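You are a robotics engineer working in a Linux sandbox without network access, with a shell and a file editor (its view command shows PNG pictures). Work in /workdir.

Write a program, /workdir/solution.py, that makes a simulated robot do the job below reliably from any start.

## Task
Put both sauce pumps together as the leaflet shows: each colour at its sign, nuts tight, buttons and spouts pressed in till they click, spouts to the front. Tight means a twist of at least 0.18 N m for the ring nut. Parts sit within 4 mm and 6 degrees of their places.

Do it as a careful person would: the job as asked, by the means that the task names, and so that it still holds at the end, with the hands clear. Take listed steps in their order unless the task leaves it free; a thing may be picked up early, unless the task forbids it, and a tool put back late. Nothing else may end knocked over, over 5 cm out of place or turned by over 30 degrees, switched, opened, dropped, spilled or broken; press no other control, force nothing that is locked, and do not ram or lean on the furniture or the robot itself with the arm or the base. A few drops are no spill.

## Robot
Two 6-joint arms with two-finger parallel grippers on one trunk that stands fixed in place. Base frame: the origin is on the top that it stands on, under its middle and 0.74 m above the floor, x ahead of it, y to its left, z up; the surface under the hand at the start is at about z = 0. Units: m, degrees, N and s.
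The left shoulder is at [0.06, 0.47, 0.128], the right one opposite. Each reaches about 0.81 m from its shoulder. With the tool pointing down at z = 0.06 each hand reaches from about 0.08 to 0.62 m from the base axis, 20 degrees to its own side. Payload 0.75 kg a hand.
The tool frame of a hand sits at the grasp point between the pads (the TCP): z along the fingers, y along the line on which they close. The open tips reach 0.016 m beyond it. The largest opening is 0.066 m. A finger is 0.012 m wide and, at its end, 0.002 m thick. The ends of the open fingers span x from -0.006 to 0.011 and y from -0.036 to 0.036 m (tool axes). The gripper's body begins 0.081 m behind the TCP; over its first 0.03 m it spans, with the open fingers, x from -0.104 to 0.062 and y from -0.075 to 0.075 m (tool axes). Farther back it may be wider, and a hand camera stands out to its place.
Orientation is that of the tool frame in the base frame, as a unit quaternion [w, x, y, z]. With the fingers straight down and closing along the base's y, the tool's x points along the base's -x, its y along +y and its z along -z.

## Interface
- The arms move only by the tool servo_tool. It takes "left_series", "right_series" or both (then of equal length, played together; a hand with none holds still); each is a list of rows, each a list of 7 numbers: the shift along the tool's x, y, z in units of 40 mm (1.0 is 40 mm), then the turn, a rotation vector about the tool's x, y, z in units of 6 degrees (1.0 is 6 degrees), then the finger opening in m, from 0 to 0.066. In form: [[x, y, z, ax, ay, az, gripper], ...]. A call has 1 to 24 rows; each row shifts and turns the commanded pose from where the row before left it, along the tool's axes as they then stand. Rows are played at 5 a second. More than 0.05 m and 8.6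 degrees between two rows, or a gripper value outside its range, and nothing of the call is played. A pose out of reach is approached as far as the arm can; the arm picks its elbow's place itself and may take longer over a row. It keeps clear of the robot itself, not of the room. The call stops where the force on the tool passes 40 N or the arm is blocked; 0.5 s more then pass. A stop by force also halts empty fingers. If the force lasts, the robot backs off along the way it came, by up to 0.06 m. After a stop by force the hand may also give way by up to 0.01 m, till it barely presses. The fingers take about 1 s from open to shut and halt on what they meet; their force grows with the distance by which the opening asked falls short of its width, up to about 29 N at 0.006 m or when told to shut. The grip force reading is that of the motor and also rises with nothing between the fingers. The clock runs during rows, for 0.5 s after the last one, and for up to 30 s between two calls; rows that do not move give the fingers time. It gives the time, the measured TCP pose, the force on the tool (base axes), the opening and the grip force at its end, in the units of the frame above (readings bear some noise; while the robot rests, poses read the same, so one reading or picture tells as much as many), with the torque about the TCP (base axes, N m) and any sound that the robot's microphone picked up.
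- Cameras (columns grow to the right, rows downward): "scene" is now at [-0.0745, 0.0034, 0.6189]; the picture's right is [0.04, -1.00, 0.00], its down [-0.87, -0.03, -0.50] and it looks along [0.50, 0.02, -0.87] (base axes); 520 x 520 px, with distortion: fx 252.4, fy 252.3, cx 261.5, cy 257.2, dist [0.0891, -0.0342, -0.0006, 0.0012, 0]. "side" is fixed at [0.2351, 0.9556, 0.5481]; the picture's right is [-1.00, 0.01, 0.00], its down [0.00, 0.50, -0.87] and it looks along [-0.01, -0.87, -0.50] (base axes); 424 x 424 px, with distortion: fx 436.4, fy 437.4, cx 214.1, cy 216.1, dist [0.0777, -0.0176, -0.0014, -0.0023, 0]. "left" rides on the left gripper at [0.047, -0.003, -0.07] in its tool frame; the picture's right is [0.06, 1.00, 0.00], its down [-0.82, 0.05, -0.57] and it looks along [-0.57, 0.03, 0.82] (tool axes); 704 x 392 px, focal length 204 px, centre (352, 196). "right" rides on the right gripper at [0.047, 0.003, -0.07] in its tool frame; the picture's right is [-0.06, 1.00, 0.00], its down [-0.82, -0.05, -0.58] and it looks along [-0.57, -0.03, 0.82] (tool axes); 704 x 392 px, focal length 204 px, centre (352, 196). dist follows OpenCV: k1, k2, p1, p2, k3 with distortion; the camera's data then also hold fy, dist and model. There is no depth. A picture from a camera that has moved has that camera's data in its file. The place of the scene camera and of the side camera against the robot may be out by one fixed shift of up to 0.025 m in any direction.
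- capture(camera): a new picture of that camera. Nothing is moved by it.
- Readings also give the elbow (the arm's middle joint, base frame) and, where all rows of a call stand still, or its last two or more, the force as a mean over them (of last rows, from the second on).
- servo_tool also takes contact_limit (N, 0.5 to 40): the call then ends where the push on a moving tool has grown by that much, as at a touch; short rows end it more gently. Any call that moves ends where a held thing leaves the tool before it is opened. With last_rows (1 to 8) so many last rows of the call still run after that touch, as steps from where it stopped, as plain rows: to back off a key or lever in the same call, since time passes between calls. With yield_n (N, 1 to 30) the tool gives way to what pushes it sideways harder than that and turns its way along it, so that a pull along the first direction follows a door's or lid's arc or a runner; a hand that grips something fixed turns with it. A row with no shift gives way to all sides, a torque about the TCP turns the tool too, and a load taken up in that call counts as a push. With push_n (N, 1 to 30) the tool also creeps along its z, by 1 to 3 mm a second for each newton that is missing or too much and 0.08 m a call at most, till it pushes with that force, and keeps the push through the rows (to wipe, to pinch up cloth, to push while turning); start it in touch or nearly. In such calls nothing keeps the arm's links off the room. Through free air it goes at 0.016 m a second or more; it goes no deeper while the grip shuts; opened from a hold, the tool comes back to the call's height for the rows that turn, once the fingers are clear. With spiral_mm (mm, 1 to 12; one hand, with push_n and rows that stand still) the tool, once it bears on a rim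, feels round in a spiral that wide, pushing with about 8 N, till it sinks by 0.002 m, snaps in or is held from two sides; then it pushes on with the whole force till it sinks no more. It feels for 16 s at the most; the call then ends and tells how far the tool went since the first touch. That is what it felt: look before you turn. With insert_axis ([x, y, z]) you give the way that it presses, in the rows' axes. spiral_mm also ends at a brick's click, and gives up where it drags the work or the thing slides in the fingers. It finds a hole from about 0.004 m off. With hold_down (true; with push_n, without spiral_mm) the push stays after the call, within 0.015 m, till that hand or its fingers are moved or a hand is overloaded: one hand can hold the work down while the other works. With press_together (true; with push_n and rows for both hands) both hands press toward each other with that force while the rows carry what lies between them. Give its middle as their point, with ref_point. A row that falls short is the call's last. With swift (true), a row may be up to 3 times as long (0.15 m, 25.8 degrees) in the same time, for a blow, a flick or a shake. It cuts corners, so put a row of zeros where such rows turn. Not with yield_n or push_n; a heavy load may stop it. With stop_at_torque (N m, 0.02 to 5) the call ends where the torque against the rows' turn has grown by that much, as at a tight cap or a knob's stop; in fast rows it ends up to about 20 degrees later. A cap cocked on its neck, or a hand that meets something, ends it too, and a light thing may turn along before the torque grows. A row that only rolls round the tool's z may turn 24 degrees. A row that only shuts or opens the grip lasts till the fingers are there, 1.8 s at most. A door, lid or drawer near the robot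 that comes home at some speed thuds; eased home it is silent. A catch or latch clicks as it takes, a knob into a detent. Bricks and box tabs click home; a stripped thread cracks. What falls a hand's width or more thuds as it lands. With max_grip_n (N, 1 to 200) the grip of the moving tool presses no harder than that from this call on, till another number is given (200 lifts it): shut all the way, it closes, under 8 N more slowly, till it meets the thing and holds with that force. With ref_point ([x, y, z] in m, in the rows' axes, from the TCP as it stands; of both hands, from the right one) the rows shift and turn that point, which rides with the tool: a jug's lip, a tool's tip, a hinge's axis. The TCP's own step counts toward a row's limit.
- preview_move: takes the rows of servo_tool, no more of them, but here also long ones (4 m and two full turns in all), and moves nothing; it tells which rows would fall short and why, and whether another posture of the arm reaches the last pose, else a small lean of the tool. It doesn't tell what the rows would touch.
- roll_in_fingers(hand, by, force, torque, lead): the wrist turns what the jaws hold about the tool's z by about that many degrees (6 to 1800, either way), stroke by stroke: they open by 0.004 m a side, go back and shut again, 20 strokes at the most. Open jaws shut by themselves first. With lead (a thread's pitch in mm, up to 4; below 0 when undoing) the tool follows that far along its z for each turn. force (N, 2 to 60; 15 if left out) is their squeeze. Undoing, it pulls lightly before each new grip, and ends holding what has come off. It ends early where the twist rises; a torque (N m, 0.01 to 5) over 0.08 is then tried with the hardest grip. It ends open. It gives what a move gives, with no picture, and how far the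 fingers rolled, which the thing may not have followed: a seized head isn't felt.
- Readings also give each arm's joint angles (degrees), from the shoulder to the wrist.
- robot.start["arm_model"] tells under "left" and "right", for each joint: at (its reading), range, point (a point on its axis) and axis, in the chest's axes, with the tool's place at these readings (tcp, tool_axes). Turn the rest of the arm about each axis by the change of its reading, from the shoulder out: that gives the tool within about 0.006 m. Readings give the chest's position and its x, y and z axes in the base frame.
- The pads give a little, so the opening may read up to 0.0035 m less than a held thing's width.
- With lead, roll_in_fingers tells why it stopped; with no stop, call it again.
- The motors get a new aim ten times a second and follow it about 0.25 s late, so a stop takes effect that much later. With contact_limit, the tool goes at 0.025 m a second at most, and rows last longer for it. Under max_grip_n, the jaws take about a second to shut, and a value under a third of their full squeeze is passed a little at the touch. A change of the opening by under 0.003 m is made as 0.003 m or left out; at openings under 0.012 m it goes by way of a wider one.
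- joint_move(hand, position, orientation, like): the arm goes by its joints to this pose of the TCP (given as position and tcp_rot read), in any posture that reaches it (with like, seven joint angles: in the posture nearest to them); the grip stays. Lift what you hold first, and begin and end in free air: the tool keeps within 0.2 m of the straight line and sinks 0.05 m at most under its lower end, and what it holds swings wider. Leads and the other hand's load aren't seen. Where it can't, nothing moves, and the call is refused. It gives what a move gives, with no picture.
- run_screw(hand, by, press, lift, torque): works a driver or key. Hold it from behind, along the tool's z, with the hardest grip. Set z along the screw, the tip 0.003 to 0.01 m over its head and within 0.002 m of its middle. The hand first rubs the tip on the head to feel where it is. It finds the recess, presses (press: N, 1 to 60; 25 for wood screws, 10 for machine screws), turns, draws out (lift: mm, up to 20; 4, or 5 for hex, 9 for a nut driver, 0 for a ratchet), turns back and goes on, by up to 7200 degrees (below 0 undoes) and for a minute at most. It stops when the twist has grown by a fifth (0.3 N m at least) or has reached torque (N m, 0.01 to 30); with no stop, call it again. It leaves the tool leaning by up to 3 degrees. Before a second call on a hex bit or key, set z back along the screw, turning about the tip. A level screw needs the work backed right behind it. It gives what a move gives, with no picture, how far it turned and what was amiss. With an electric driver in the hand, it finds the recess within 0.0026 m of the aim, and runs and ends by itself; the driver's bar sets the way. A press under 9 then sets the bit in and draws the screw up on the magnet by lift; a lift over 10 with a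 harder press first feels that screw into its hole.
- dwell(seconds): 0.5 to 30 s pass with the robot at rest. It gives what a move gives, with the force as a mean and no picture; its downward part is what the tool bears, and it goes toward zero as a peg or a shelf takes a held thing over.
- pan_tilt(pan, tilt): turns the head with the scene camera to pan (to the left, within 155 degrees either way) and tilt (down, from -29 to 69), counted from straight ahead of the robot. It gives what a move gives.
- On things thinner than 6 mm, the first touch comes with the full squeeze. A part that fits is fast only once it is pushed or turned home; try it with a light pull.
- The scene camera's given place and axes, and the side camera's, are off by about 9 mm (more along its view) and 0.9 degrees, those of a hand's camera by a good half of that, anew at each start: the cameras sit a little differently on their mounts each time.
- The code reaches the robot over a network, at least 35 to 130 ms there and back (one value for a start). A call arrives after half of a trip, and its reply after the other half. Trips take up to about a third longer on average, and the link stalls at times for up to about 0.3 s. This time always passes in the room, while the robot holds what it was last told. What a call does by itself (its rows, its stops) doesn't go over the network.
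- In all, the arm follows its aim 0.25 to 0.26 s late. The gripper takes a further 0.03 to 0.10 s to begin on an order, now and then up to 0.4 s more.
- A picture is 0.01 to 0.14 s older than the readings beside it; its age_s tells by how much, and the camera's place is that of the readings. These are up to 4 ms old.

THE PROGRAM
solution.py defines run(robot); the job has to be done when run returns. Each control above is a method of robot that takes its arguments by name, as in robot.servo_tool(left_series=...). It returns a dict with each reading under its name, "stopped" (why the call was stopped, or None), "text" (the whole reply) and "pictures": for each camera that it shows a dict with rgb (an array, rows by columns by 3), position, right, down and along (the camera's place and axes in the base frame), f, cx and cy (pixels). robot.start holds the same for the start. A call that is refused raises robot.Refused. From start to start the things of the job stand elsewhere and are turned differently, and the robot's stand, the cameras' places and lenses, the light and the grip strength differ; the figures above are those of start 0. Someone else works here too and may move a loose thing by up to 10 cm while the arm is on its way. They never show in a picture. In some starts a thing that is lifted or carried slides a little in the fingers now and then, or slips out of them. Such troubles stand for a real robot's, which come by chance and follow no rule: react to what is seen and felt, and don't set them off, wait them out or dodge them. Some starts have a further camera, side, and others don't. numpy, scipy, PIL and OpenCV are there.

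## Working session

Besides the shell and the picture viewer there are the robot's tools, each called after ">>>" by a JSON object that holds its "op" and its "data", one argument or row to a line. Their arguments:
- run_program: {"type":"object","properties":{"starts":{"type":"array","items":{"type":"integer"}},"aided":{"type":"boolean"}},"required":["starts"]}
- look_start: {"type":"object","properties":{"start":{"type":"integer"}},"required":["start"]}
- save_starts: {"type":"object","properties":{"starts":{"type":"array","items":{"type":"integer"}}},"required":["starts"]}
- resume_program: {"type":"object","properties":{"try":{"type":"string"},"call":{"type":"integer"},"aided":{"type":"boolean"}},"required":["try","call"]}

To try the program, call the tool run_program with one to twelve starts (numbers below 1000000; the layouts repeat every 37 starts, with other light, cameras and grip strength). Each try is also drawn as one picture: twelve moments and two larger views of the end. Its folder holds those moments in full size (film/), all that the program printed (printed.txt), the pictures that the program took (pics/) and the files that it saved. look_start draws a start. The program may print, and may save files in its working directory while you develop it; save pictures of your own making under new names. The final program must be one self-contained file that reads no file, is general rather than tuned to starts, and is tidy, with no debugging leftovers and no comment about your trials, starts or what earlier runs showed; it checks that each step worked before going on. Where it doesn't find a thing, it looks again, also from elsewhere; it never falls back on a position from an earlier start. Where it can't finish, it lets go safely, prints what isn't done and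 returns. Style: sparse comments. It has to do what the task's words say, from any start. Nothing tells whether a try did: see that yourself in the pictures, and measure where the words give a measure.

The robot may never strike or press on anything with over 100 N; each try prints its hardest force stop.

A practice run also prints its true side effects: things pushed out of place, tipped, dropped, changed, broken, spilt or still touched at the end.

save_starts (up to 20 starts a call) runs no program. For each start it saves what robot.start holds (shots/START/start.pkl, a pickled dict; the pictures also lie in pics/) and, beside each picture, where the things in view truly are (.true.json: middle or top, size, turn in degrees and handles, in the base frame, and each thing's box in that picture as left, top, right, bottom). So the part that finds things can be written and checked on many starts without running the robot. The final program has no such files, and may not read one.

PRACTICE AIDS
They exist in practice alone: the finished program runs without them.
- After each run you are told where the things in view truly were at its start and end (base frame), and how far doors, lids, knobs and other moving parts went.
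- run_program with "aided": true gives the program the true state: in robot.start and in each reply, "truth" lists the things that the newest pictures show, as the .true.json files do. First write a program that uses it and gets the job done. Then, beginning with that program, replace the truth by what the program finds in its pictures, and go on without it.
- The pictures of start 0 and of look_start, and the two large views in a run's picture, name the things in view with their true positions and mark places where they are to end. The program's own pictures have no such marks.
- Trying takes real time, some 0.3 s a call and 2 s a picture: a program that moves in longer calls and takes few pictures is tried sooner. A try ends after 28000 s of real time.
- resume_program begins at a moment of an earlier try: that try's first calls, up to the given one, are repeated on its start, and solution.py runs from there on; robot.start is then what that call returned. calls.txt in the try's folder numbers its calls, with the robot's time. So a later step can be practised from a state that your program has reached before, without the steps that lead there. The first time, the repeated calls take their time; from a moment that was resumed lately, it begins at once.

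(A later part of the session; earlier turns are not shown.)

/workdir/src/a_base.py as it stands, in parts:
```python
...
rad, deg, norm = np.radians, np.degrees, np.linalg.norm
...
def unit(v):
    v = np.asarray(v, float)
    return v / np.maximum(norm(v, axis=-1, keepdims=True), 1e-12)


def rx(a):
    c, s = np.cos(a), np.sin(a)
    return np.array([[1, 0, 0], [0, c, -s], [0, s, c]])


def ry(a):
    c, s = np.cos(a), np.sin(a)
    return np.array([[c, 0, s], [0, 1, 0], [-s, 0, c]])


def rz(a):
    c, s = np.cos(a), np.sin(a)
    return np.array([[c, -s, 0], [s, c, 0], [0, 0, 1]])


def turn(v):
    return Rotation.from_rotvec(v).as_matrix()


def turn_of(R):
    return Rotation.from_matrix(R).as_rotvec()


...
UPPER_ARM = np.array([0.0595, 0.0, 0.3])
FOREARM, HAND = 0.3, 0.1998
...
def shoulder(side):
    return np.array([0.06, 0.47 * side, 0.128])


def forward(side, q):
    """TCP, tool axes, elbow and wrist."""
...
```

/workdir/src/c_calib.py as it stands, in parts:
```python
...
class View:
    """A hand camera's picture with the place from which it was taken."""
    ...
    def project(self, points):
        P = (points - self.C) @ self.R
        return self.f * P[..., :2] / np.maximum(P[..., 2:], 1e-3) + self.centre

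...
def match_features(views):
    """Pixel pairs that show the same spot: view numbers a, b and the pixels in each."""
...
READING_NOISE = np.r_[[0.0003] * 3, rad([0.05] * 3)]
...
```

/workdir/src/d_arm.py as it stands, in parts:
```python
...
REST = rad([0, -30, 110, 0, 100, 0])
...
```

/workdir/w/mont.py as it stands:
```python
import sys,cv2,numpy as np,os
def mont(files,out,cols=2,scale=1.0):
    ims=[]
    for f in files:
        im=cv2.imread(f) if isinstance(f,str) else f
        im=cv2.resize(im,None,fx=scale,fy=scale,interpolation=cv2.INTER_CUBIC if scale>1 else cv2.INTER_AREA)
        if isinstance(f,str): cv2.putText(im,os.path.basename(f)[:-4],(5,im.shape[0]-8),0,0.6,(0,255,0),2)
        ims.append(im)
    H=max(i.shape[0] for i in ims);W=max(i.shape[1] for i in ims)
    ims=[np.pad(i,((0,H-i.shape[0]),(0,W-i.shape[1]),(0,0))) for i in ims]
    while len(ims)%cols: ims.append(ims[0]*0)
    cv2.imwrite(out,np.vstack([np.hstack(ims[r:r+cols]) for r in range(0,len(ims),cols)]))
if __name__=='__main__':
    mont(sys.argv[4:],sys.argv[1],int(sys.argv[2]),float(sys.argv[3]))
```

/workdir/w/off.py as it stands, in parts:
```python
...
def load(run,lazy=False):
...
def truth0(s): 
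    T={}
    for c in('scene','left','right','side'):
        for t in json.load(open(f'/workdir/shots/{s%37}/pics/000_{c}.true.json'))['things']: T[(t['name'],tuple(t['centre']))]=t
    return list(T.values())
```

View /workdir/w/a.png

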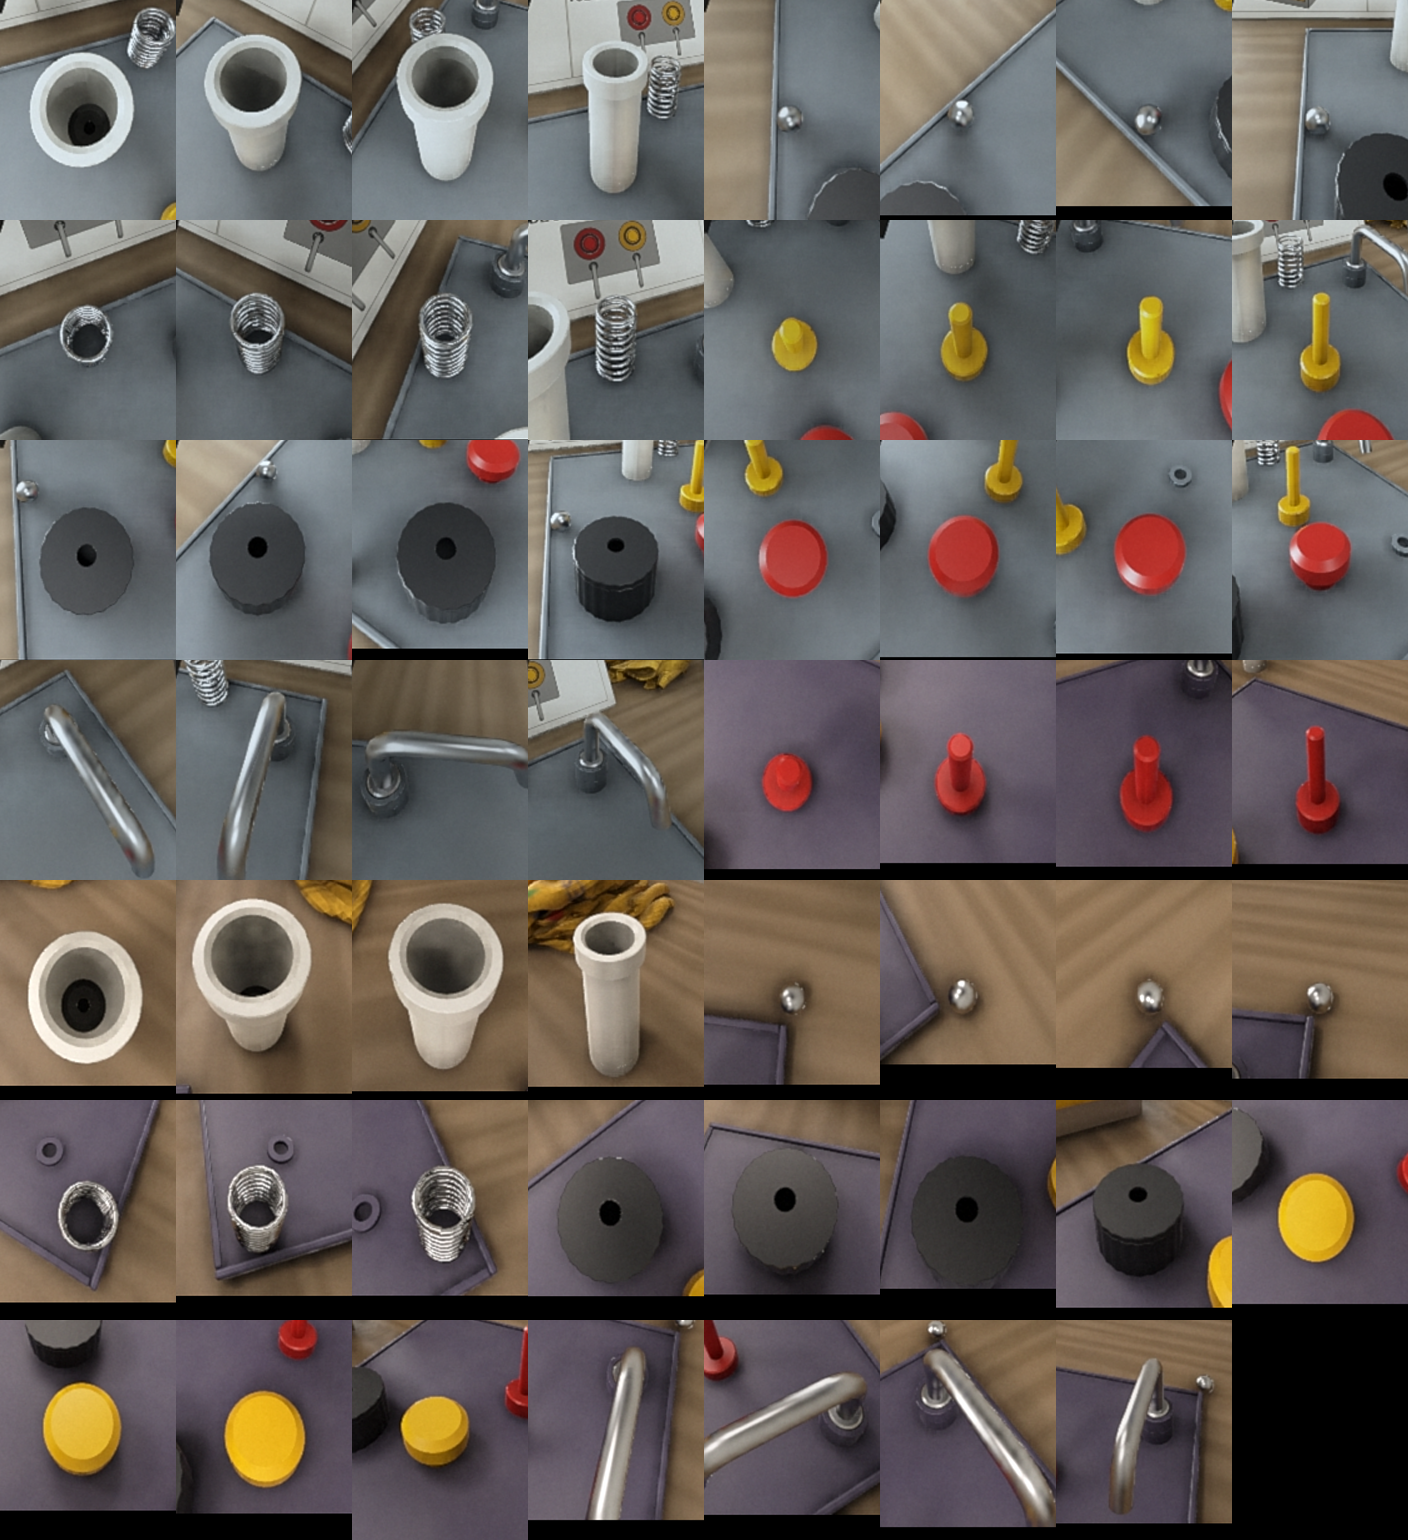

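```bash
cd /workdir; export OMP_NUM_THREADS=1; cat >> w/off.py <<'E'
def samp(im,uv):
    uv=uv.astype(np.float32);return cv2.remap(im,uv[...,0].reshape(len(uv),-1),uv[...,1].reshape(len(uv),-1),cv2.INTER_CUBIC,borderMode=cv2.BORDER_REPLICATE)
def fitcirc(VV,c,r,half=None,rng=(5,3,2,1.5,1.5),sign=0,fix=None,verbose=True):
    """half: 'near'/'far' to use only part; sign: +1 brighter outside"""
    x=np.r_[c,r].astype(float);a=np.linspace(0,2*np.pi,72,endpoint=False);e=np.c_[np.cos(a),np.sin(a),0*a]
    for k in rng:
        obs=[]
        for v in VV:
            if not hasattr(v,'fl'): v.fl=cv2.GaussianBlur(v.rgb.astype(np.float32),(0,0),0.6)
            P=x[:3]+x[3]*e;u=v.project(P);t=unit(v.project(P+1e-4*np.c_[-e[:,1],e[:,0],0*a])-u);n=np.c_[t[:,1],-t[:,0]]
            n*=np.sign(((v.project(P+1e-4*e)-u)*n).sum(1))[:,None]
            s=np.arange(-k-.5,k+.6,0.25);pr=samp(v.fl,u[:,None]+s[None,:,None]*n[:,None])
            g=pr[:,4:]-pr[:,:-4];s=s[2:-2]
            g=norm(g,axis=2) if sign==0 else sign*g.sum(2)
            j=g.argmax(1);ok=(j>0)&(j<len(s)-1)&(g.max(1)>4)&(u[:,1]>3)&(u[:,1]<170)&(u[:,0]>3)&(u[:,0]<700)
            d=(e*unit(v.C-P)).sum(1)
            if half=='near': ok&=d>0.1
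            if half=='far': ok&=d<-0.1
            obs.append((v,e[ok],u[ok]+s[j[ok],None]*n[ok],n[ok]))
        def res(y):
            return np.r_[np.concatenate([((v.project(y[:3]+y[3]*ee)-u)*n).sum(1) for v,ee,u,n in obs]),[] if fix is None else [(y[i]-val)*1e5 for i,val in fix.items()]]
        o=least_squares(res,x,loss='cauchy',f_scale=0.4,x_scale=1e-3);x=o.x
    if verbose: print('c',x[:3]*1000,'D %.2f'%(x[3]*2000),'n',len(o.fun),'mad %.2f'%np.median(abs(o.fun)))
    return x
def circ(c,r,n=48):
    a=np.linspace(0,2*np.pi,n,endpoint=False);return np.array(c)+r*np.c_[np.cos(a),np.sin(a),0*a]
def crop(v,p,pts=None,s=4,w=352,h=352,flip=True,cols=None):
    u=v.project(np.array(p,float));k=-s if flip else s
    M=np.array([[k,0,w/2-k*u[0]],[0,k,h/2-k*u[1]]]);im=cv2.warpAffine(np.ascontiguousarray(v.rgb[:,:,::-1]),M,(w,h),flags=cv2.INTER_CUBIC)
    if pts is not None:
        for q in v.project(np.asarray(pts).reshape(-1,3))@M[:,:2].T+M[:,2]:
            if abs(q).max()<1e4: cv2.circle(im,(int(q[0]*8),int(q[1]*8)),7,(0,255,0),-1,cv2.LINE_AA,3)
    return im
E
cat > w/t1.py <<'E'
exec(open('w/off.py').read())
for run,s in (('007_start0',0),('007_start28',28)):
  D,V=load(run)
  T=truth0(s)
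  st=[t for t in T if t['name']=='sauce stand'][0];c=np.array(st['centre']);A=rz(rad(st['yaw']));print(st)
  for side in (1,-1):
    VV=[v for v in V if getattr(v,'tag','')=='stand' and v.side==side]
    for k in (-1,1):
        p=np.r_[(c+A@[0.06*k,0,0])[:2],0.125]
        best=None
        x=fitcirc(VV,p,0.04,rng=(25,20,15,10,6,3,2,2),half='near');print('   local',(A.T@(x[:3]-c))[:2]*1000)
        y=fitcirc(VV,np.r_[x[:2],0.141],0.016,rng=(8,5,3,2,2),sign=1,half='near');print('   local',(A.T@(y[:3]-c))[:2]*1000)
E
python3 w/t1.py
```

```text
{'name': 'sauce stand', 'centre': [0.199, -0.001, 0.071], 'size': [0.254, 0.144, 0.141], 'yaw': -10.0, 'tilt': 0, 'foot_top_z': [0.0, 0.141], 'box': [168, 154, 281, 231]}
c [144.26  15.3  112.63] D 45.84 n 49 mad 0.41
   local [-56.74   6.54]
c [144.16  12.31 138.97] D 33.98 n 35 mad 0.69
   local [-56.32   3.59]
c [257.46   6.09 126.81] D 79.59 n 65 mad 0.28
   local [56.34 17.14]
c [257.76   6.02 141.92] D 36.34 n 103 mad 0.24
   local [56.65 17.12]
c [139.07  24.82 125.5 ] D 79.96 n 49 mad 0.10
   local [-63.5   15.02]
c [139.14  24.94 141.22] D 35.82 n 110 mad 0.25
   local [-63.46  15.15]
c [257.03   3.95 126.5 ] D 80.11 n 82 mad 0.27
   local [56.29 14.95]
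c [257.47   4.13 141.12] D 36.10 n 112 mad 0.23
   local [56.69 15.2 ]
{'name': 'sauce stand', 'centre': [0.243, -0.015, 0.071], 'size': [0.254, 0.144, 0.141], 'yaw': 146.0, 'tilt': 0, 'foot_top_z': [0.0, 0.141], 'box': [136, 133, 259, 223]}
c [267.84 -41.95 155.36] D 78.26 n 42 mad 0.51
   local [-35.67   8.45]
c [267.26 -40.14 148.51] D 29.73 n 65 mad 0.75
   local [-34.17   7.27]
c [231.2   9.1 195.7] D 75.85 n 22 mad 0.30
   local [ 23.26 -13.38]
c [242.51  -1.7  124.56] D 49.88 n 27 mad 0.36
   local [  7.85 -10.75]
c [294.22 -54.13 143.37] D 70.68 n 49 mad 0.61
   local [-64.35   3.8 ]
c [296.87 -53.15 146.84] D 42.07 n 54 mad 0.59
   local [-65.99   1.51]
c [179.91   9.6  124.37] D 78.64 n 64 mad 0.21
   local [66.06 14.89]
c [179.97  10.03 139.58] D 34.16 n 125 mad 0.24
   local [66.25 14.49]
```

```bash
cd /workdir; export OMP_NUM_THREADS=1; cat >> w/off.py <<'E'
def ortho(v,z,x0,x1,y0,y1,res=0.001,A=np.eye(3),c=np.zeros(3)):
    X,Y=np.meshgrid(np.arange(x0,x1,res),np.arange(y1,y0,-res));P=np.dstack([X,Y,0*X])@A.T+np.r_[c[:2],z]
    u=v.project(P).astype(np.float32);return cv2.remap(np.ascontiguousarray(v.rgb[:,:,::-1]),u[...,0],u[...,1],cv2.INTER_LINEAR)
E
cat > w/t1.py <<'E'
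exec(open('w/off.py').read())
ims=[]
for run,s in (('007_start0',0),('007_start28',28)):
  D,V=load(run)
  T=truth0(s)
  st=[t for t in T if t['name']=='sauce stand'][0];c=np.array(st['centre']);A=rz(rad(st['yaw']));print(st)
  for i in (0,1,2,15,16,17):
    im=ortho(V[i],0.1255,-.15,.15,-.1,.1,1/1500,A,c)
    cv2.rectangle(im,(int(23*1.5),int(28*1.5)),(int(277*1.5),int(172*1.5)),(0,255,0),1);ims.append(im)
mont(ims,'w/a.png',3,1)
E
python3 w/t1.py; tail -30 runs/007_start28/printed.txt; ls runs/007_start28
```

```text
{'name': 'sauce stand', 'centre': [0.199, -0.001, 0.071], 'size': [0.254, 0.144, 0.141], 'yaw': -10.0, 'tilt': 0, 'foot_top_z': [0.0, 0.141], 'box': [168, 154, 281, 231]}
{'name': 'sauce stand', 'centre': [0.243, -0.015, 0.071], 'size': [0.254, 0.144, 0.141], 'yaw': 146.0, 'tilt': 0, 'foot_top_z': [0.0, 0.141], 'box': [136, 133, 259, 223]}
calls.txt
dbg.txt
film
film.png
log.pkl
pics
printed.txt
solution.py
```

View /workdir/w/a.png

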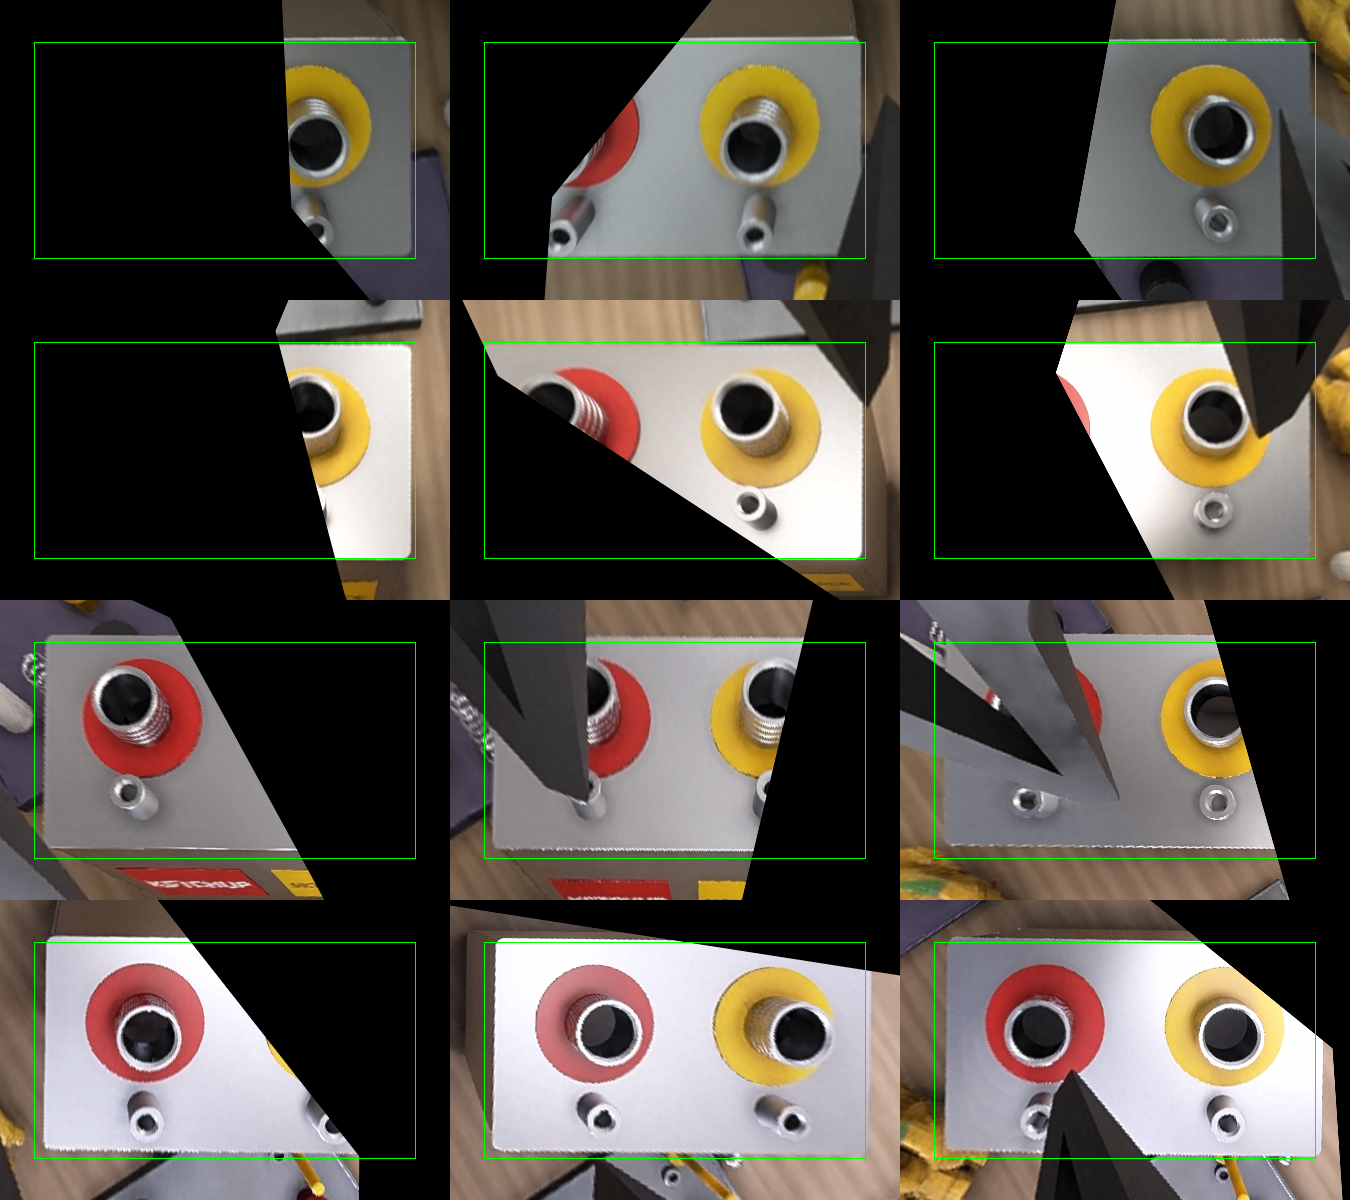

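```bash
cd /workdir; export OMP_NUM_THREADS=1; cat > w/t1.py <<'E'
exec(open('w/off.py').read())
for run,s in (('007_start0',0),('007_start28',28)):
  D,V=load(run)
  T=[t for t in D['calls'][60][2]['truth']] if 0 else truth0(s)
  for sd in (1,-1): print(deg(D['E'][sd][:6]),D['E'][sd][6:9]*1000,deg(D['E'][sd][9:]))
  for name,r,rng in (('pump barrel',0.019,(9,6,4,2,2)),('ring nut',0.026,(9,6,4,2,2)),('red pump button',0.019,(9,6,4,2,2)),('yellow pump button',0.019,(9,6,4,2,2))):
    for side in (1,-1):
        VV=[v for v in V if getattr(v,'tag','')==name and v.side==side]
        if not VV: continue
        t=min([t for t in T if t['name']==name],key=lambda t:abs(t['centre'][1]-0.4*side))
        p=np.r_[t['centre'][:2],t['foot_top_z'][1]-(0.004 if 'button' in name else 0)]
        x=fitcirc(VV,p,r,rng=rng,half='far',verbose=False);print(name,side,p*1000,(x[:3]-p)*1000,x[3]*2000)
  for i in (40,100,150,220): print([ (t['name'],t['centre'],t['yaw']) for t in D['calls'][i][2].get('truth',[]) if 'stand' in t['name']])
E
python3 w/t1.py
```

```text
[ 1.46  0.33  0.23 -4.44  0.57  0.09] [ 3.48 -2.    1.85] [-0.09  0.3   0.22]
[ 0.26  0.64 -0.49 -0.94  1.56  2.09] [-6.45  1.69 11.25] [-0.24  0.02  0.03]
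pump barrel 1 [353. 351. 100.] [-3.17  2.44 -2.79] 38.49348366391072
pump barrel -1 [ 429. -121.   92.] [-4.13 -0.56 -0.67] 37.642758879423326
ring nut 1 [237. 408.  36.] [-3.7   1.5  -6.34] 53.31380789444808
ring nut -1 [ 225. -205.   36.] [-3.85  0.65 -0.32] 51.76010902700631
red pump button 1 [232. 331.  32.] [-3.27  1.87 -0.85] 37.844806999375365
yellow pump button -1 [ 242. -267.   32.] [-3.54  0.4   1.06] 38.177128615067666
[('sauce stand', [0.199, -0.001, 0.071], -10.0)]
[('sauce stand', [0.199, -0.001, 0.071], -10.0)]
[('sauce stand', [0.199, -0.001, 0.071], -10.0)]
[('sauce stand', [0.199, -0.001, 0.071], -10.0)]
[-0.4   0.22 -0.14  2.51  1.32  1.25] [-8.53  3.72 -3.34] [-0.23 -0.09 -0.12]
[-1.68  0.01  0.19  3.37  2.83  0.92] [ 7.06 -1.7  -9.21] [ 0.56 -0.32 -0.18]
pump barrel 1 [363. 276. 100.] [-2.   -7.5  -1.46] 30.881047009217447
pump barrel -1 [ 408. -267.  100.] [-8.27  0.31 -1.  ] 38.063934874570776
ring nut 1 [285. 335.  36.] [-4.85 -4.9  -2.55] 51.74003875689543
ring nut -1 [ 285. -235.   36.] [-8.18  1.51 -2.85] 52.921377345765904
red pump button 1 [270. 253.  32.] [-5.32 -4.46 -2.08] 38.318787928928266
yellow pump button -1 [ 285. -327.   32.] [-8.88  1.11 -2.24] 38.807377313057465
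[('sauce stand', [0.243, -0.015, 0.071], 146.0)]
[('sauce stand', [0.243, -0.015, 0.071], 146.0)]
[('sauce stand', [0.243, -0.015, 0.071], 146.0)]
[('sauce stand', [0.243, -0.015, 0.071], 146.0)]
```

```bash
cd /workdir; export OMP_NUM_THREADS=1; cat > w/t2.py <<'E'
exec(open('w/off.py').read())
_m=np.full((392,704),255,np.uint8)
cv2.fillPoly(_m,[np.array([[0,195],[280,135],[310,180],[225,392],[0,392]]),np.array([[704,195],[425,135],[395,180],[480,392],[704,392]])],0)
View.free_mask=lambda s,k:_m
for run in ('007_start0','007_start28'):
    D,V=load(run);V=[v for v in V if getattr(v,'tag','')!='finger']
    t=time.time();P=match_features(V);print(len(P[0]),time.time()-t)
    pickle.dump(P,open(D['run']+'/pairs.pkl','wb'))
E
python3 w/t2.py
cat > w/ba2.py <<'E'
exec(open('/workdir/w/off.py').read())
def grav(q):
    upper, fore, hand = np.sin([q[1] + 0.196, q[1] + q[2], q[1] + q[2] + q[4]])
    return np.array([0, 1.05 * upper + 0.76 * fore + 0.3 * hand, 0.42 * fore + 0.3 * hand, 0, 0.3*hand, 0])
G=dict(off=rad([1,1,1,3,3,3]),mpos=[.007]*3,mrot=rad([.5]*3),bpos=[.004]*3,btilt=rad([.5]*2),comp=rad([.5]*3),link=[.002]*4,scale=[.01]*6,ecc=rad([.3]*12),twist=rad([.3]*4))
def fk2(side,q,e):
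    z=lambda k:e.get(k,np.zeros(len(G[k])))
    g=grav(q);c=z('comp');L=z('link');tw=z('twist')
    q=q+z('off')+g*np.array([0,c[0],c[1],0,c[2],0])+z('scale')*(q-REST)+z('ecc')[:6]*np.sin(q)+z('ecc')[6:]*np.cos(q)
    R=turn(np.r_[z('btilt'),0])@rz(-side*q[0])@rx(tw[0])@ry(q[1])
    p=shoulder(side)+z('bpos')+R@(UPPER_ARM+[0,L[3],L[0]])
    R=R@rx(tw[1])@ry(q[2]);p=p+(FOREARM+L[1])*R[:,2]
    R=R@rx(tw[2])@rz(-side*q[3])@ry(q[4])@rx(tw[3])@rz(-side*q[5])
    return p+HAND*R[:,2],R
def placed(v,e):
    p0,R0=forward(v.side,v.q)[:2];p1,R1=fk2(v.side,v.q,e);D=R1@R0.T
    return p1+D@(v.told[0]-p0)+R1@e['mpos'],D@v.told[1]@turn(e['mrot'])
def cal2(views,pairs,keys,E0,sn=1.0,scales=(3,2,1,.6,.5,.5,.5)):
    ia,ib,ua,ub=pairs;n,f=len(views),views[0].f
    sp=np.concatenate([G[k] for k in keys]);m=len(sp)
    def un(x):
        o={};i=0
        for k in keys:o[k]=x[i:i+len(G[k])];i+=len(G[k])
        return o
    la,lb=(unit(np.c_[(u-views[0].centre)/f,np.ones(len(u))]) for u in (ua,ub))
    errors,noise=np.zeros((2,m)),np.zeros((n,6));errors[0,:12]=E0[1];errors[1,:12]=E0[-1]
    prior=1/np.r_[np.tile(sp,2),np.tile(READING_NOISE*sn,n)]**2
    columns=np.c_[ia[:,None]*6+np.arange(6),ib[:,None]*6+np.arange(6)];crowd=np.bincount(ia*n+ib)[ia*n+ib]
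    for it,scale in enumerate(scales):
        if it%3==0: chain=np.c_[np.zeros((6*n,2*m)),np.eye(6*n)]
        for i,v in enumerate(views):
            k=int(v.side<0);C,R=placed(v,un(errors[k]))
            if it%3==0:
              for j,step in enumerate(1e-5*np.eye(m)):
                C1,R1=placed(v,un(errors[k]+step));chain[6*i:6*i+6,m*k+j]=np.r_[C1-C,turn_of(R1@R.T)]/1e-5
            v.C,v.R=C+noise[i,:3],turn(noise[i,3:])@R
        Cs,Rs=np.array([v.C for v in views]),np.array([v.R for v in views])
        a,b=np.einsum('nij,nj->ni',Rs[ia],la),np.einsum('nij,nj->ni',Rs[ib],lb)
        t,ab=Cs[ib]-Cs[ia],np.cross(a,b);bt,ta=np.cross(b,t),np.cross(t,a)
        spread=np.sqrt((bt**2).sum(1)*la[:,2]**2+(ta**2).sum(1)*lb[:,2]**2)/f+1e-9
        miss=(t*ab).sum(1)/spread;sine2=(ab**2).sum(1)+1e-9
        fa,fb=-(bt*ab).sum(1)/sine2,(ta*ab).sum(1)/sine2
        valid=(fa>0.06)&(fb>0.06)&(norm(t,axis=1)>0.03)
        weight=valid/(1+(miss/scale)**2)**2/max(scale,.5)**2/(1+crowd/100)
        by_t=ab-t*((t*ab).sum(1)/np.maximum((t*t).sum(1),1e-9))[:,None]
        J=np.c_[-by_t,np.cross(a,bt),by_t,np.cross(b,ta)]/spread[:,None]
        J=sparse.csr_matrix((J.ravel(),columns.ravel(),np.arange(len(J)+1)*12),(len(J),6*n))
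        H=chain.T@(J.T@sparse.diags(weight)@J).toarray()@chain+np.diag(prior)
        x=np.r_[errors.ravel(),noise.ravel()]
        cost=(valid*(miss/scale)**2/(1+(miss/scale)**2)/(1+crowd/100)).sum(),(prior*x*x)[:2*m].sum(),(prior*x*x)[2*m:].sum()
        x=x-np.linalg.solve(H,chain.T@(J.T@(weight*miss))+prior*x)
        errors,noise=x[:2*m].reshape(2,m),x[2*m:].reshape(n,6)
    print(keys[3:],'cost',np.array(cost),'%.0f'%sum(cost),'noise',noise[:,:3].std()*1000,deg(noise[:,3:].std()))
    return [un(e) for e in errors],noise
def show(E):
    for e in E: print('   ',' '.join(k+str(v*(1000 if k in('mpos','bpos','link') else 100 if k=='scale' else 57.3)) for k,v in e.items()))
def vs_truth(V,s):
  T=truth0(s);o=[]
  for name,r in (('pump barrel',0.019),('red pump button',0.019),('yellow pump button',0.019)):
    for side in (1,-1):
        VV=[v for v in V if getattr(v,'tag','')==name and v.side==side]
        if not VV: continue
        t=min([t for t in T if t['name']==name],key=lambda t:abs(t['centre'][1]-0.4*side))
        p=np.r_[t['centre'][:2],t['foot_top_z'][1]-(0.004 if 'button' in name else 0)]
        x=fitcirc(VV,p-[0.005,0,0],r,rng=(9,6,4,2,2),half='far',verbose=False);o.append(f"{name[:3]}{side} {np.round((x[:3]-p)*1000,1)} {x[3]*2000:.1f}")
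  print('   ',' | '.join(o))
if __name__=='__main__':
  for run,s in (('007_start0',0),('007_start28',28)):
    D,V=load(run);V=[v for v in V if getattr(v,'tag','')!='finger'];P=pickle.load(open(D['run']+'/pairs.pkl','rb'))
    for ex in ([],['bpos'],['btilt'],['comp'],['link'],['scale'],['ecc'],['twist']):
        E,nz=cal2(V,P,['off','mpos','mrot']+ex,D['E']);show(E);vs_truth(V,s)
E
python3 w/ba2.py
```

```text
50302 10.18565034866333
31861 6.488235712051392
[] cost [18168.11    11.04    98.21] 18277 noise 0.1170497083338002 0.021354790658650168
    off[ 1.53  0.4   0.19 -4.46  0.53  0.08] mpos[ 3.61 -1.99  2.28] mrot[-0.1   0.3   0.22]
    off[ 0.25  0.62 -0.42 -0.91  1.48  2.06] mpos[-6.72  1.82 11.44] mrot[-0.18 -0.01  0.06]
    pum1 [-3.2  2.2 -3.1] 38.2 | pum-1 [-4.1 -0.3 -0.9] 37.7 | red1 [-3.3  1.6 -1.6] 37.9 | yel-1 [-3.7  0.4  0.5] 38.5
['bpos'] cost [18155.64    10.8     96.79] 18263 noise 0.11461495331695959 0.02145591584519117
    off[ 1.35  0.4   0.2  -4.46  0.54  0.08] mpos[ 3.61 -1.96  2.3 ] mrot[-0.1   0.3   0.22] bpos[-1.   -0.88 -0.02]
    off[ 0.33  0.63 -0.42 -0.91  1.5   2.06] mpos[-6.68  1.8  11.41] mrot[-0.19 -0.01  0.06] bpos[1.   0.88 0.02]
    pum1 [-3.9  2.2 -3.1] 38.2 | pum-1 [-3.7  0.9 -1. ] 37.7 | red1 [-3.9  1.3 -1.6] 37.8 | yel-1 [-3.1  1.4  0.5] 38.5
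['btilt'] cost [18148.25    11.12    92.38] 18252 noise 0.11333536476267596 0.020722146273108227
    off[ 1.54  0.35  0.21 -4.45  0.54  0.08] mpos[ 3.6  -1.99  2.31] mrot[-0.1   0.3   0.22] btilt[ 0.14 -0.11]
    off[ 0.24  0.37 -0.39 -0.9   1.5   2.06] mpos[-6.44  1.76 11.55] mrot[-0.24  0.    0.06] btilt[-0.16  0.11]
    pum1 [-3.2  2.2 -2.7] 38.2 | pum-1 [-4.2 -0.6 -0.7] 37.7 | red1 [-3.1  1.8 -1.5] 37.8 | yel-1 [-3.8  0.2  0.4] 38.5
['comp'] cost [18166.19    12.45    91.07] 18270 noise 0.11307883808612086 0.020495408593050102
    off[ 1.5   0.35  0.25 -4.46  0.54  0.08] mpos[ 3.57 -1.98  2.06] mrot[-0.09  0.3   0.21] comp[ 0.03 -0.02 -0.21]
    off[ 0.26  0.68 -0.65 -0.91  1.47  2.07] mpos[-6.72  1.81 11.77] mrot[-0.18  0.    0.04] comp[-0.04  0.4  -0.26]
    pum1 [-3.4  2.4 -2.9] 38.2 | pum-1 [-4.  -0.1 -1. ] 37.7 | red1 [-3.4  1.9 -1.4] 37.8 | yel-1 [-3.5  0.8  0.2] 38.5
['link'] cost [18156.69    11.49    88.94] 18257 noise 0.10827260215790359 0.020799605164698524
    off[ 1.43  0.34  0.24 -4.47  0.55  0.06] mpos[ 3.64 -1.93  2.19] mrot[-0.11  0.29  0.22] link[-0.19  0.61  0.   -0.31]
    off[ 0.24  0.69 -0.45 -0.9   1.48  2.07] mpos[-6.58  1.85 11.88] mrot[-0.18 -0.02  0.06] link[ 1.02  0.64  0.   -0.28]
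    pum1 [-2.7  2.3 -3.3] 38.2 | pum-1 [-3.1  0.3 -1.2] 37.8 | red1 [-2.8  1.6 -1.7] 37.7 | yel-1 [-3.2  0.6  0.3] 38.6
['scale'] cost [18158.94    11.33    92.35] 18263 noise 0.11541944503119539 0.020421797606673297
    off[ 1.49  0.33  0.19 -4.45  0.58  0.09] mpos[ 3.59 -1.98  2.47] mrot[-0.09  0.3   0.23] scale[-0.    0.25  0.15 -0.12  0.01 -0.01]
    off[ 0.3   0.78 -0.52 -0.9   1.46  2.06] mpos[-6.67  1.82 11.4 ] mrot[-0.18 -0.01  0.06] scale[-0.07 -0.1   0.03  0.11  0.01  0.01]
    pum1 [-3.2  2.5 -3.3] 38.2 | pum-1 [-3.9  0.1 -1.1] 37.6 | red1 [-3.4  1.9 -1.8] 37.9 | yel-1 [-3.4  0.9  0.3] 38.5
['ecc'] cost [18156.55    13.84    66.3 ] 18237 noise 0.1005545841234978 0.016851202307313205
    off[ 1.39 -0.02  0.26 -4.51  0.66  0.11] mpos[ 3.65 -1.94  2.55] mrot[-0.1   0.29  0.23] ecc[ 0.06 -0.01 -0.09 -0.08 -0.1   0.    0.1   0.45 -0.04  0.07 -0.02 -0.03]
    off[ 0.31  0.7  -0.43 -0.91  1.48  2.07] mpos[-6.71  1.81 11.49] mrot[-0.18 -0.01  0.05] ecc[-0.07 -0.09 -0.06  0.04 -0.04  0.    0.01  0.04  0.04  0.01  0.   -0.01]
    pum1 [-3.3  2.3 -3.5] 38.2 | pum-1 [-4.1  0.1 -1.1] 37.6 | red1 [-3.5  1.7 -2.1] 37.9 | yel-1 [-3.4  0.9  0.2] 38.5
['twist'] cost [18163.79    11.23    93.47] 18268 noise 0.11354321522856912 0.02094190805369486
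    off[ 1.51  0.41  0.21 -4.45  0.52  0.08] mpos[ 3.61 -2.02  2.36] mrot[-0.1   0.32  0.22] twist[ 0.06 -0.05  0.01 -0.01]
    off[ 0.29  0.63 -0.41 -0.95  1.47  2.06] mpos[-6.7   1.79 11.46] mrot[-0.18 -0.01  0.06] twist[0.05 0.02 0.05 0.03]
    pum1 [-3.3  1.9 -3.2] 38.1 | pum-1 [-4.2 -0.3 -1. ] 37.6 | red1 [-3.4  1.4 -1.7] 37.8 | yel-1 [-3.7  0.4  0.4] 38.5
[] cost [12415.96    13.49    87.83] 12517 noise 0.1062684213658154 0.021052460757407437
    off[-0.46  0.21 -0.24  2.53  1.42  1.24] mpos[-8.48  4.18 -2.99] mrot[-0.27 -0.15 -0.1 ]
    off[-1.8   0.04  0.25  3.39  2.79  0.95] mpos[ 8.13 -1.36 -9.01] mrot[ 0.38 -0.31 -0.19]
    pum1 [-4.6 -4.7 -1.1] 37.9 | pum-1 [-8.5 -0.3 -2.2] 37.9 | red1 [-4.7 -4.1 -1.3] 38.1 | yel-1 [-9.1  0.9 -2.7] 38.6
['bpos'] cost [12352.31    13.86    78.08] 12444 noise 0.09971365237912538 0.01993448799169029
    off[-0.49  0.15 -0.22  2.53  1.4   1.22] mpos[-8.42  4.05 -2.95] mrot[-0.28 -0.13 -0.11] bpos[-0.95  3.34 -0.52]
    off[-1.47  0.01  0.28  3.4   2.71  0.96] mpos[ 8.1  -1.3  -8.83] mrot[ 0.39 -0.32 -0.2 ] bpos[ 0.95 -3.34  0.52]
    pum1 [-5.4 -1.3 -1.4] 37.9 | pum-1 [-8.6 -1.5 -1.7] 37.8 | red1 [-5.5 -0.9 -1.6] 38.1 | yel-1 [-8.9 -0.9 -2.1] 38.4
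['btilt'] cost [12415.16    13.52    87.88] 12517 noise 0.1064679906343043 0.021002187413002017
    off[-0.47  0.21 -0.25  2.52  1.43  1.24] mpos[-8.46  4.18 -3.  ] mrot[-0.27 -0.15 -0.1 ] btilt[-0.01  0.03]
    off[-1.79  0.09  0.24  3.39  2.78  0.95] mpos[ 8.04 -1.35 -9.02] mrot[ 0.39 -0.31 -0.2 ] btilt[ 0.03 -0.03]
    pum1 [-4.6 -4.7 -1.1] 37.9 | pum-1 [-8.5 -0.2 -2.2] 37.9 | red1 [-4.7 -4.1 -1.3] 38.1 | yel-1 [-9.1  1.  -2.6] 38.5
['comp'] cost [12387.08    15.32    78.42] 12481 noise 0.10513108021172722 0.019096123255707875
    off[-0.37 -0.06 -0.04  2.52  1.5   1.22] mpos[-8.43  4.18 -3.74] mrot[-0.29 -0.15 -0.12] comp[ 0.08 -0.28 -0.12]
    off[-1.71 -0.51  0.63  3.38  2.82  0.96] mpos[  7.84  -1.32 -10.06] mrot[ 0.4  -0.32 -0.19] comp[ 0.21 -0.27 -0.26]
    pum1 [-5.4 -4.7  0.3] 37.9 | pum-1 [-9.9 -0.5 -0.3] 38.1 | red1 [-5.4 -4.   0.2] 38.1 | yel-1 [-10.3   0.6  -0.8] 38.5
['link'] cost [12336.16    17.37    76.86] 12430 noise 0.09921581422960725 0.01973281867273561
    off[-0.37  0.08 -0.12  2.53  1.39  1.21] mpos[-8.71  4.06 -3.82] mrot[-0.28 -0.13 -0.11] link[-2.25 -1.66  0.   -0.04]
    off[-1.61 -0.08  0.33  3.4   2.73  0.96] mpos[ 7.71 -1.32 -9.83] mrot[ 0.39 -0.32 -0.2 ] link[-2.09 -2.31  0.   -0.02]
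    pum1 [-6.7 -4.1 -1.1] 37.6 | pum-1 [-11.4  -0.6  -1.5] 37.6 | red1 [-6.3 -3.3 -0.8] 37.8 | yel-1 [-11.    0.7  -1.6] 38.2
['scale'] cost [12355.68    14.55    76.08] 12446 noise 0.10150618891024626 0.019160764209358663
    off[-0.39 -0.15  0.04  2.51  1.36  1.21] mpos[-8.57  4.13 -3.29] mrot[-0.27 -0.14 -0.12] scale[ 0.04 -0.08 -0.36 -0.05 -0.14  0.  ]
    off[-1.79 -0.59  0.72  3.38  2.73  0.96] mpos[ 7.88 -1.24 -9.39] mrot[ 0.4  -0.32 -0.2 ] scale[ 0.18  0.18 -0.24  0.06 -0.03 -0.02]
    pum1 [-6.  -4.3  0.4] 37.8 | pum-1 [-10.6  -1.   -0.4] 38.0 | red1 [-5.7 -3.6  0.3] 38.0 | yel-1 [-10.8   0.3  -1. ] 38.4
['ecc'] cost [12351.07    18.48    66.43] 12436 noise 0.10019394910013936 0.0170898252741465
    off[-0.32 -0.44  0.12  2.56  1.45  1.23] mpos[-8.46  4.13 -3.3 ] mrot[-0.29 -0.14 -0.12] ecc[-0.01 -0.08 -0.08 -0.02 -0.05  0.02 -0.07  0.36  0.21 -0.04  0.04 -0.02]
    off[-1.69 -0.77  0.81  3.36  2.58  0.96] mpos[ 7.85 -1.26 -9.57] mrot[ 0.41 -0.32 -0.19] ecc[ 0.06  0.11 -0.08  0.05  0.17 -0.   -0.1   0.29  0.16  0.02  0.06 -0.01]
    pum1 [-5.8 -4.4  0. ] 37.9 | pum-1 [-10.5  -1.   -0.4] 38.0 | red1 [-5.6 -3.7 -0.2] 38.1 | yel-1 [-10.7   0.2  -1. ] 38.5
['twist'] cost [12400.6     14.78    83.28] 12499 noise 0.10389325157901143 0.020376398698239314
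    off[-0.52  0.23 -0.26  2.53  1.43  1.25] mpos[-8.46  4.14 -3.04] mrot[-0.27 -0.14 -0.1 ] twist[0.03 0.05 0.07 0.08]
    off[-1.92  0.06  0.23  3.46  2.79  0.99] mpos[ 8.14 -1.36 -9.02] mrot[ 0.38 -0.31 -0.19] twist[-0.15 -0.01 -0.16 -0.08]
    pum1 [-4.4 -4.6 -1.1] 37.9 | pum-1 [-8.4 -0.4 -2.1] 37.9 | red1 [-4.5 -4.1 -1.2] 38.1 | yel-1 [-9.2  1.1 -2.5] 38.4
```

```bash
cd /workdir; export OMP_NUM_THREADS=1; cat > w/t3.py <<'E'
exec(open('w/ba2.py').read().split("if __name__")[0])
for run,s in (('007_start0',0),('007_start28',28)):
    D,V=load(run);V=[v for v in V if getattr(v,'tag','')!='finger'];P=pickle.load(open(D['run']+'/pairs.pkl','rb'))
    E,nz=cal2(V,P,['off','mpos','mrot','bpos'],D['E'],sn=.6);show(E)
    pickle.dump((E,[(v.C,v.R) for v in V]),open(D['run']+'/ba.pkl','wb'))
E
python3 w/t3.py
cat >> w/off.py <<'E'
def loadba(run):
    D,V=load(run);E,CR=pickle.load(open(D['run']+'/ba.pkl','rb'));D['E2']=E
    for v,(C,R) in zip(V,CR): v.C,v.R=C,R
    return D,V
E
cat > w/t1.py <<'E'
exec(open('w/off.py').read())
D,V=loadba('007_start0')
ims=[crop(V[77],[.425,-.121,.092],s=4.5,w=470,h=470),crop(V[80],[.425,-.121,.055],s=3.2,w=470,h=470),crop(V[76],[.300,-.298,.042],s=5,w=470,h=470),
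crop(V[91],[.221,-.205,.022],s=5,w=470,h=470),crop(V[95],[.238,-.267,.022],s=6,w=470,h=470),crop(V[48],[.384,.297,.032],s=6,w=470,h=470),
crop(V[72],[.257,.004,.135],s=4,w=470,h=470),crop(V[30],[.130,-.03,.135],s=8,w=470,h=470),crop(V[99],[.325,-.362,.044],s=3.5,w=470,h=470)]
mont(ims,'w/a.png',3,1)
E
python3 w/t1.py
```

```text
['bpos'] cost [18244.7     10.73   143.98] 18399 noise 0.08459291010029028 0.015987726674652935
    off[ 1.35  0.4   0.2  -4.46  0.54  0.07] mpos[ 3.59 -1.94  2.28] mrot[-0.1   0.29  0.21] bpos[-1.   -0.85  0.18]
    off[ 0.33  0.61 -0.43 -0.91  1.52  2.05] mpos[-6.7   1.87 11.31] mrot[-0.19 -0.02  0.06] bpos[ 1.    0.85 -0.18]
['bpos'] cost [12447.41    13.91    69.14] 12530 noise 0.056615676019125635 0.011228011054619702
    off[-0.49  0.15 -0.22  2.52  1.39  1.25] mpos[-8.46  4.08 -3.  ] mrot[-0.27 -0.15 -0.08] bpos[-0.97  3.34 -0.55]
    off[-1.48  0.01  0.29  3.4   2.71  0.96] mpos[ 8.17 -1.27 -8.78] mrot[ 0.38 -0.32 -0.2 ] bpos[ 0.97 -3.34  0.55]
```

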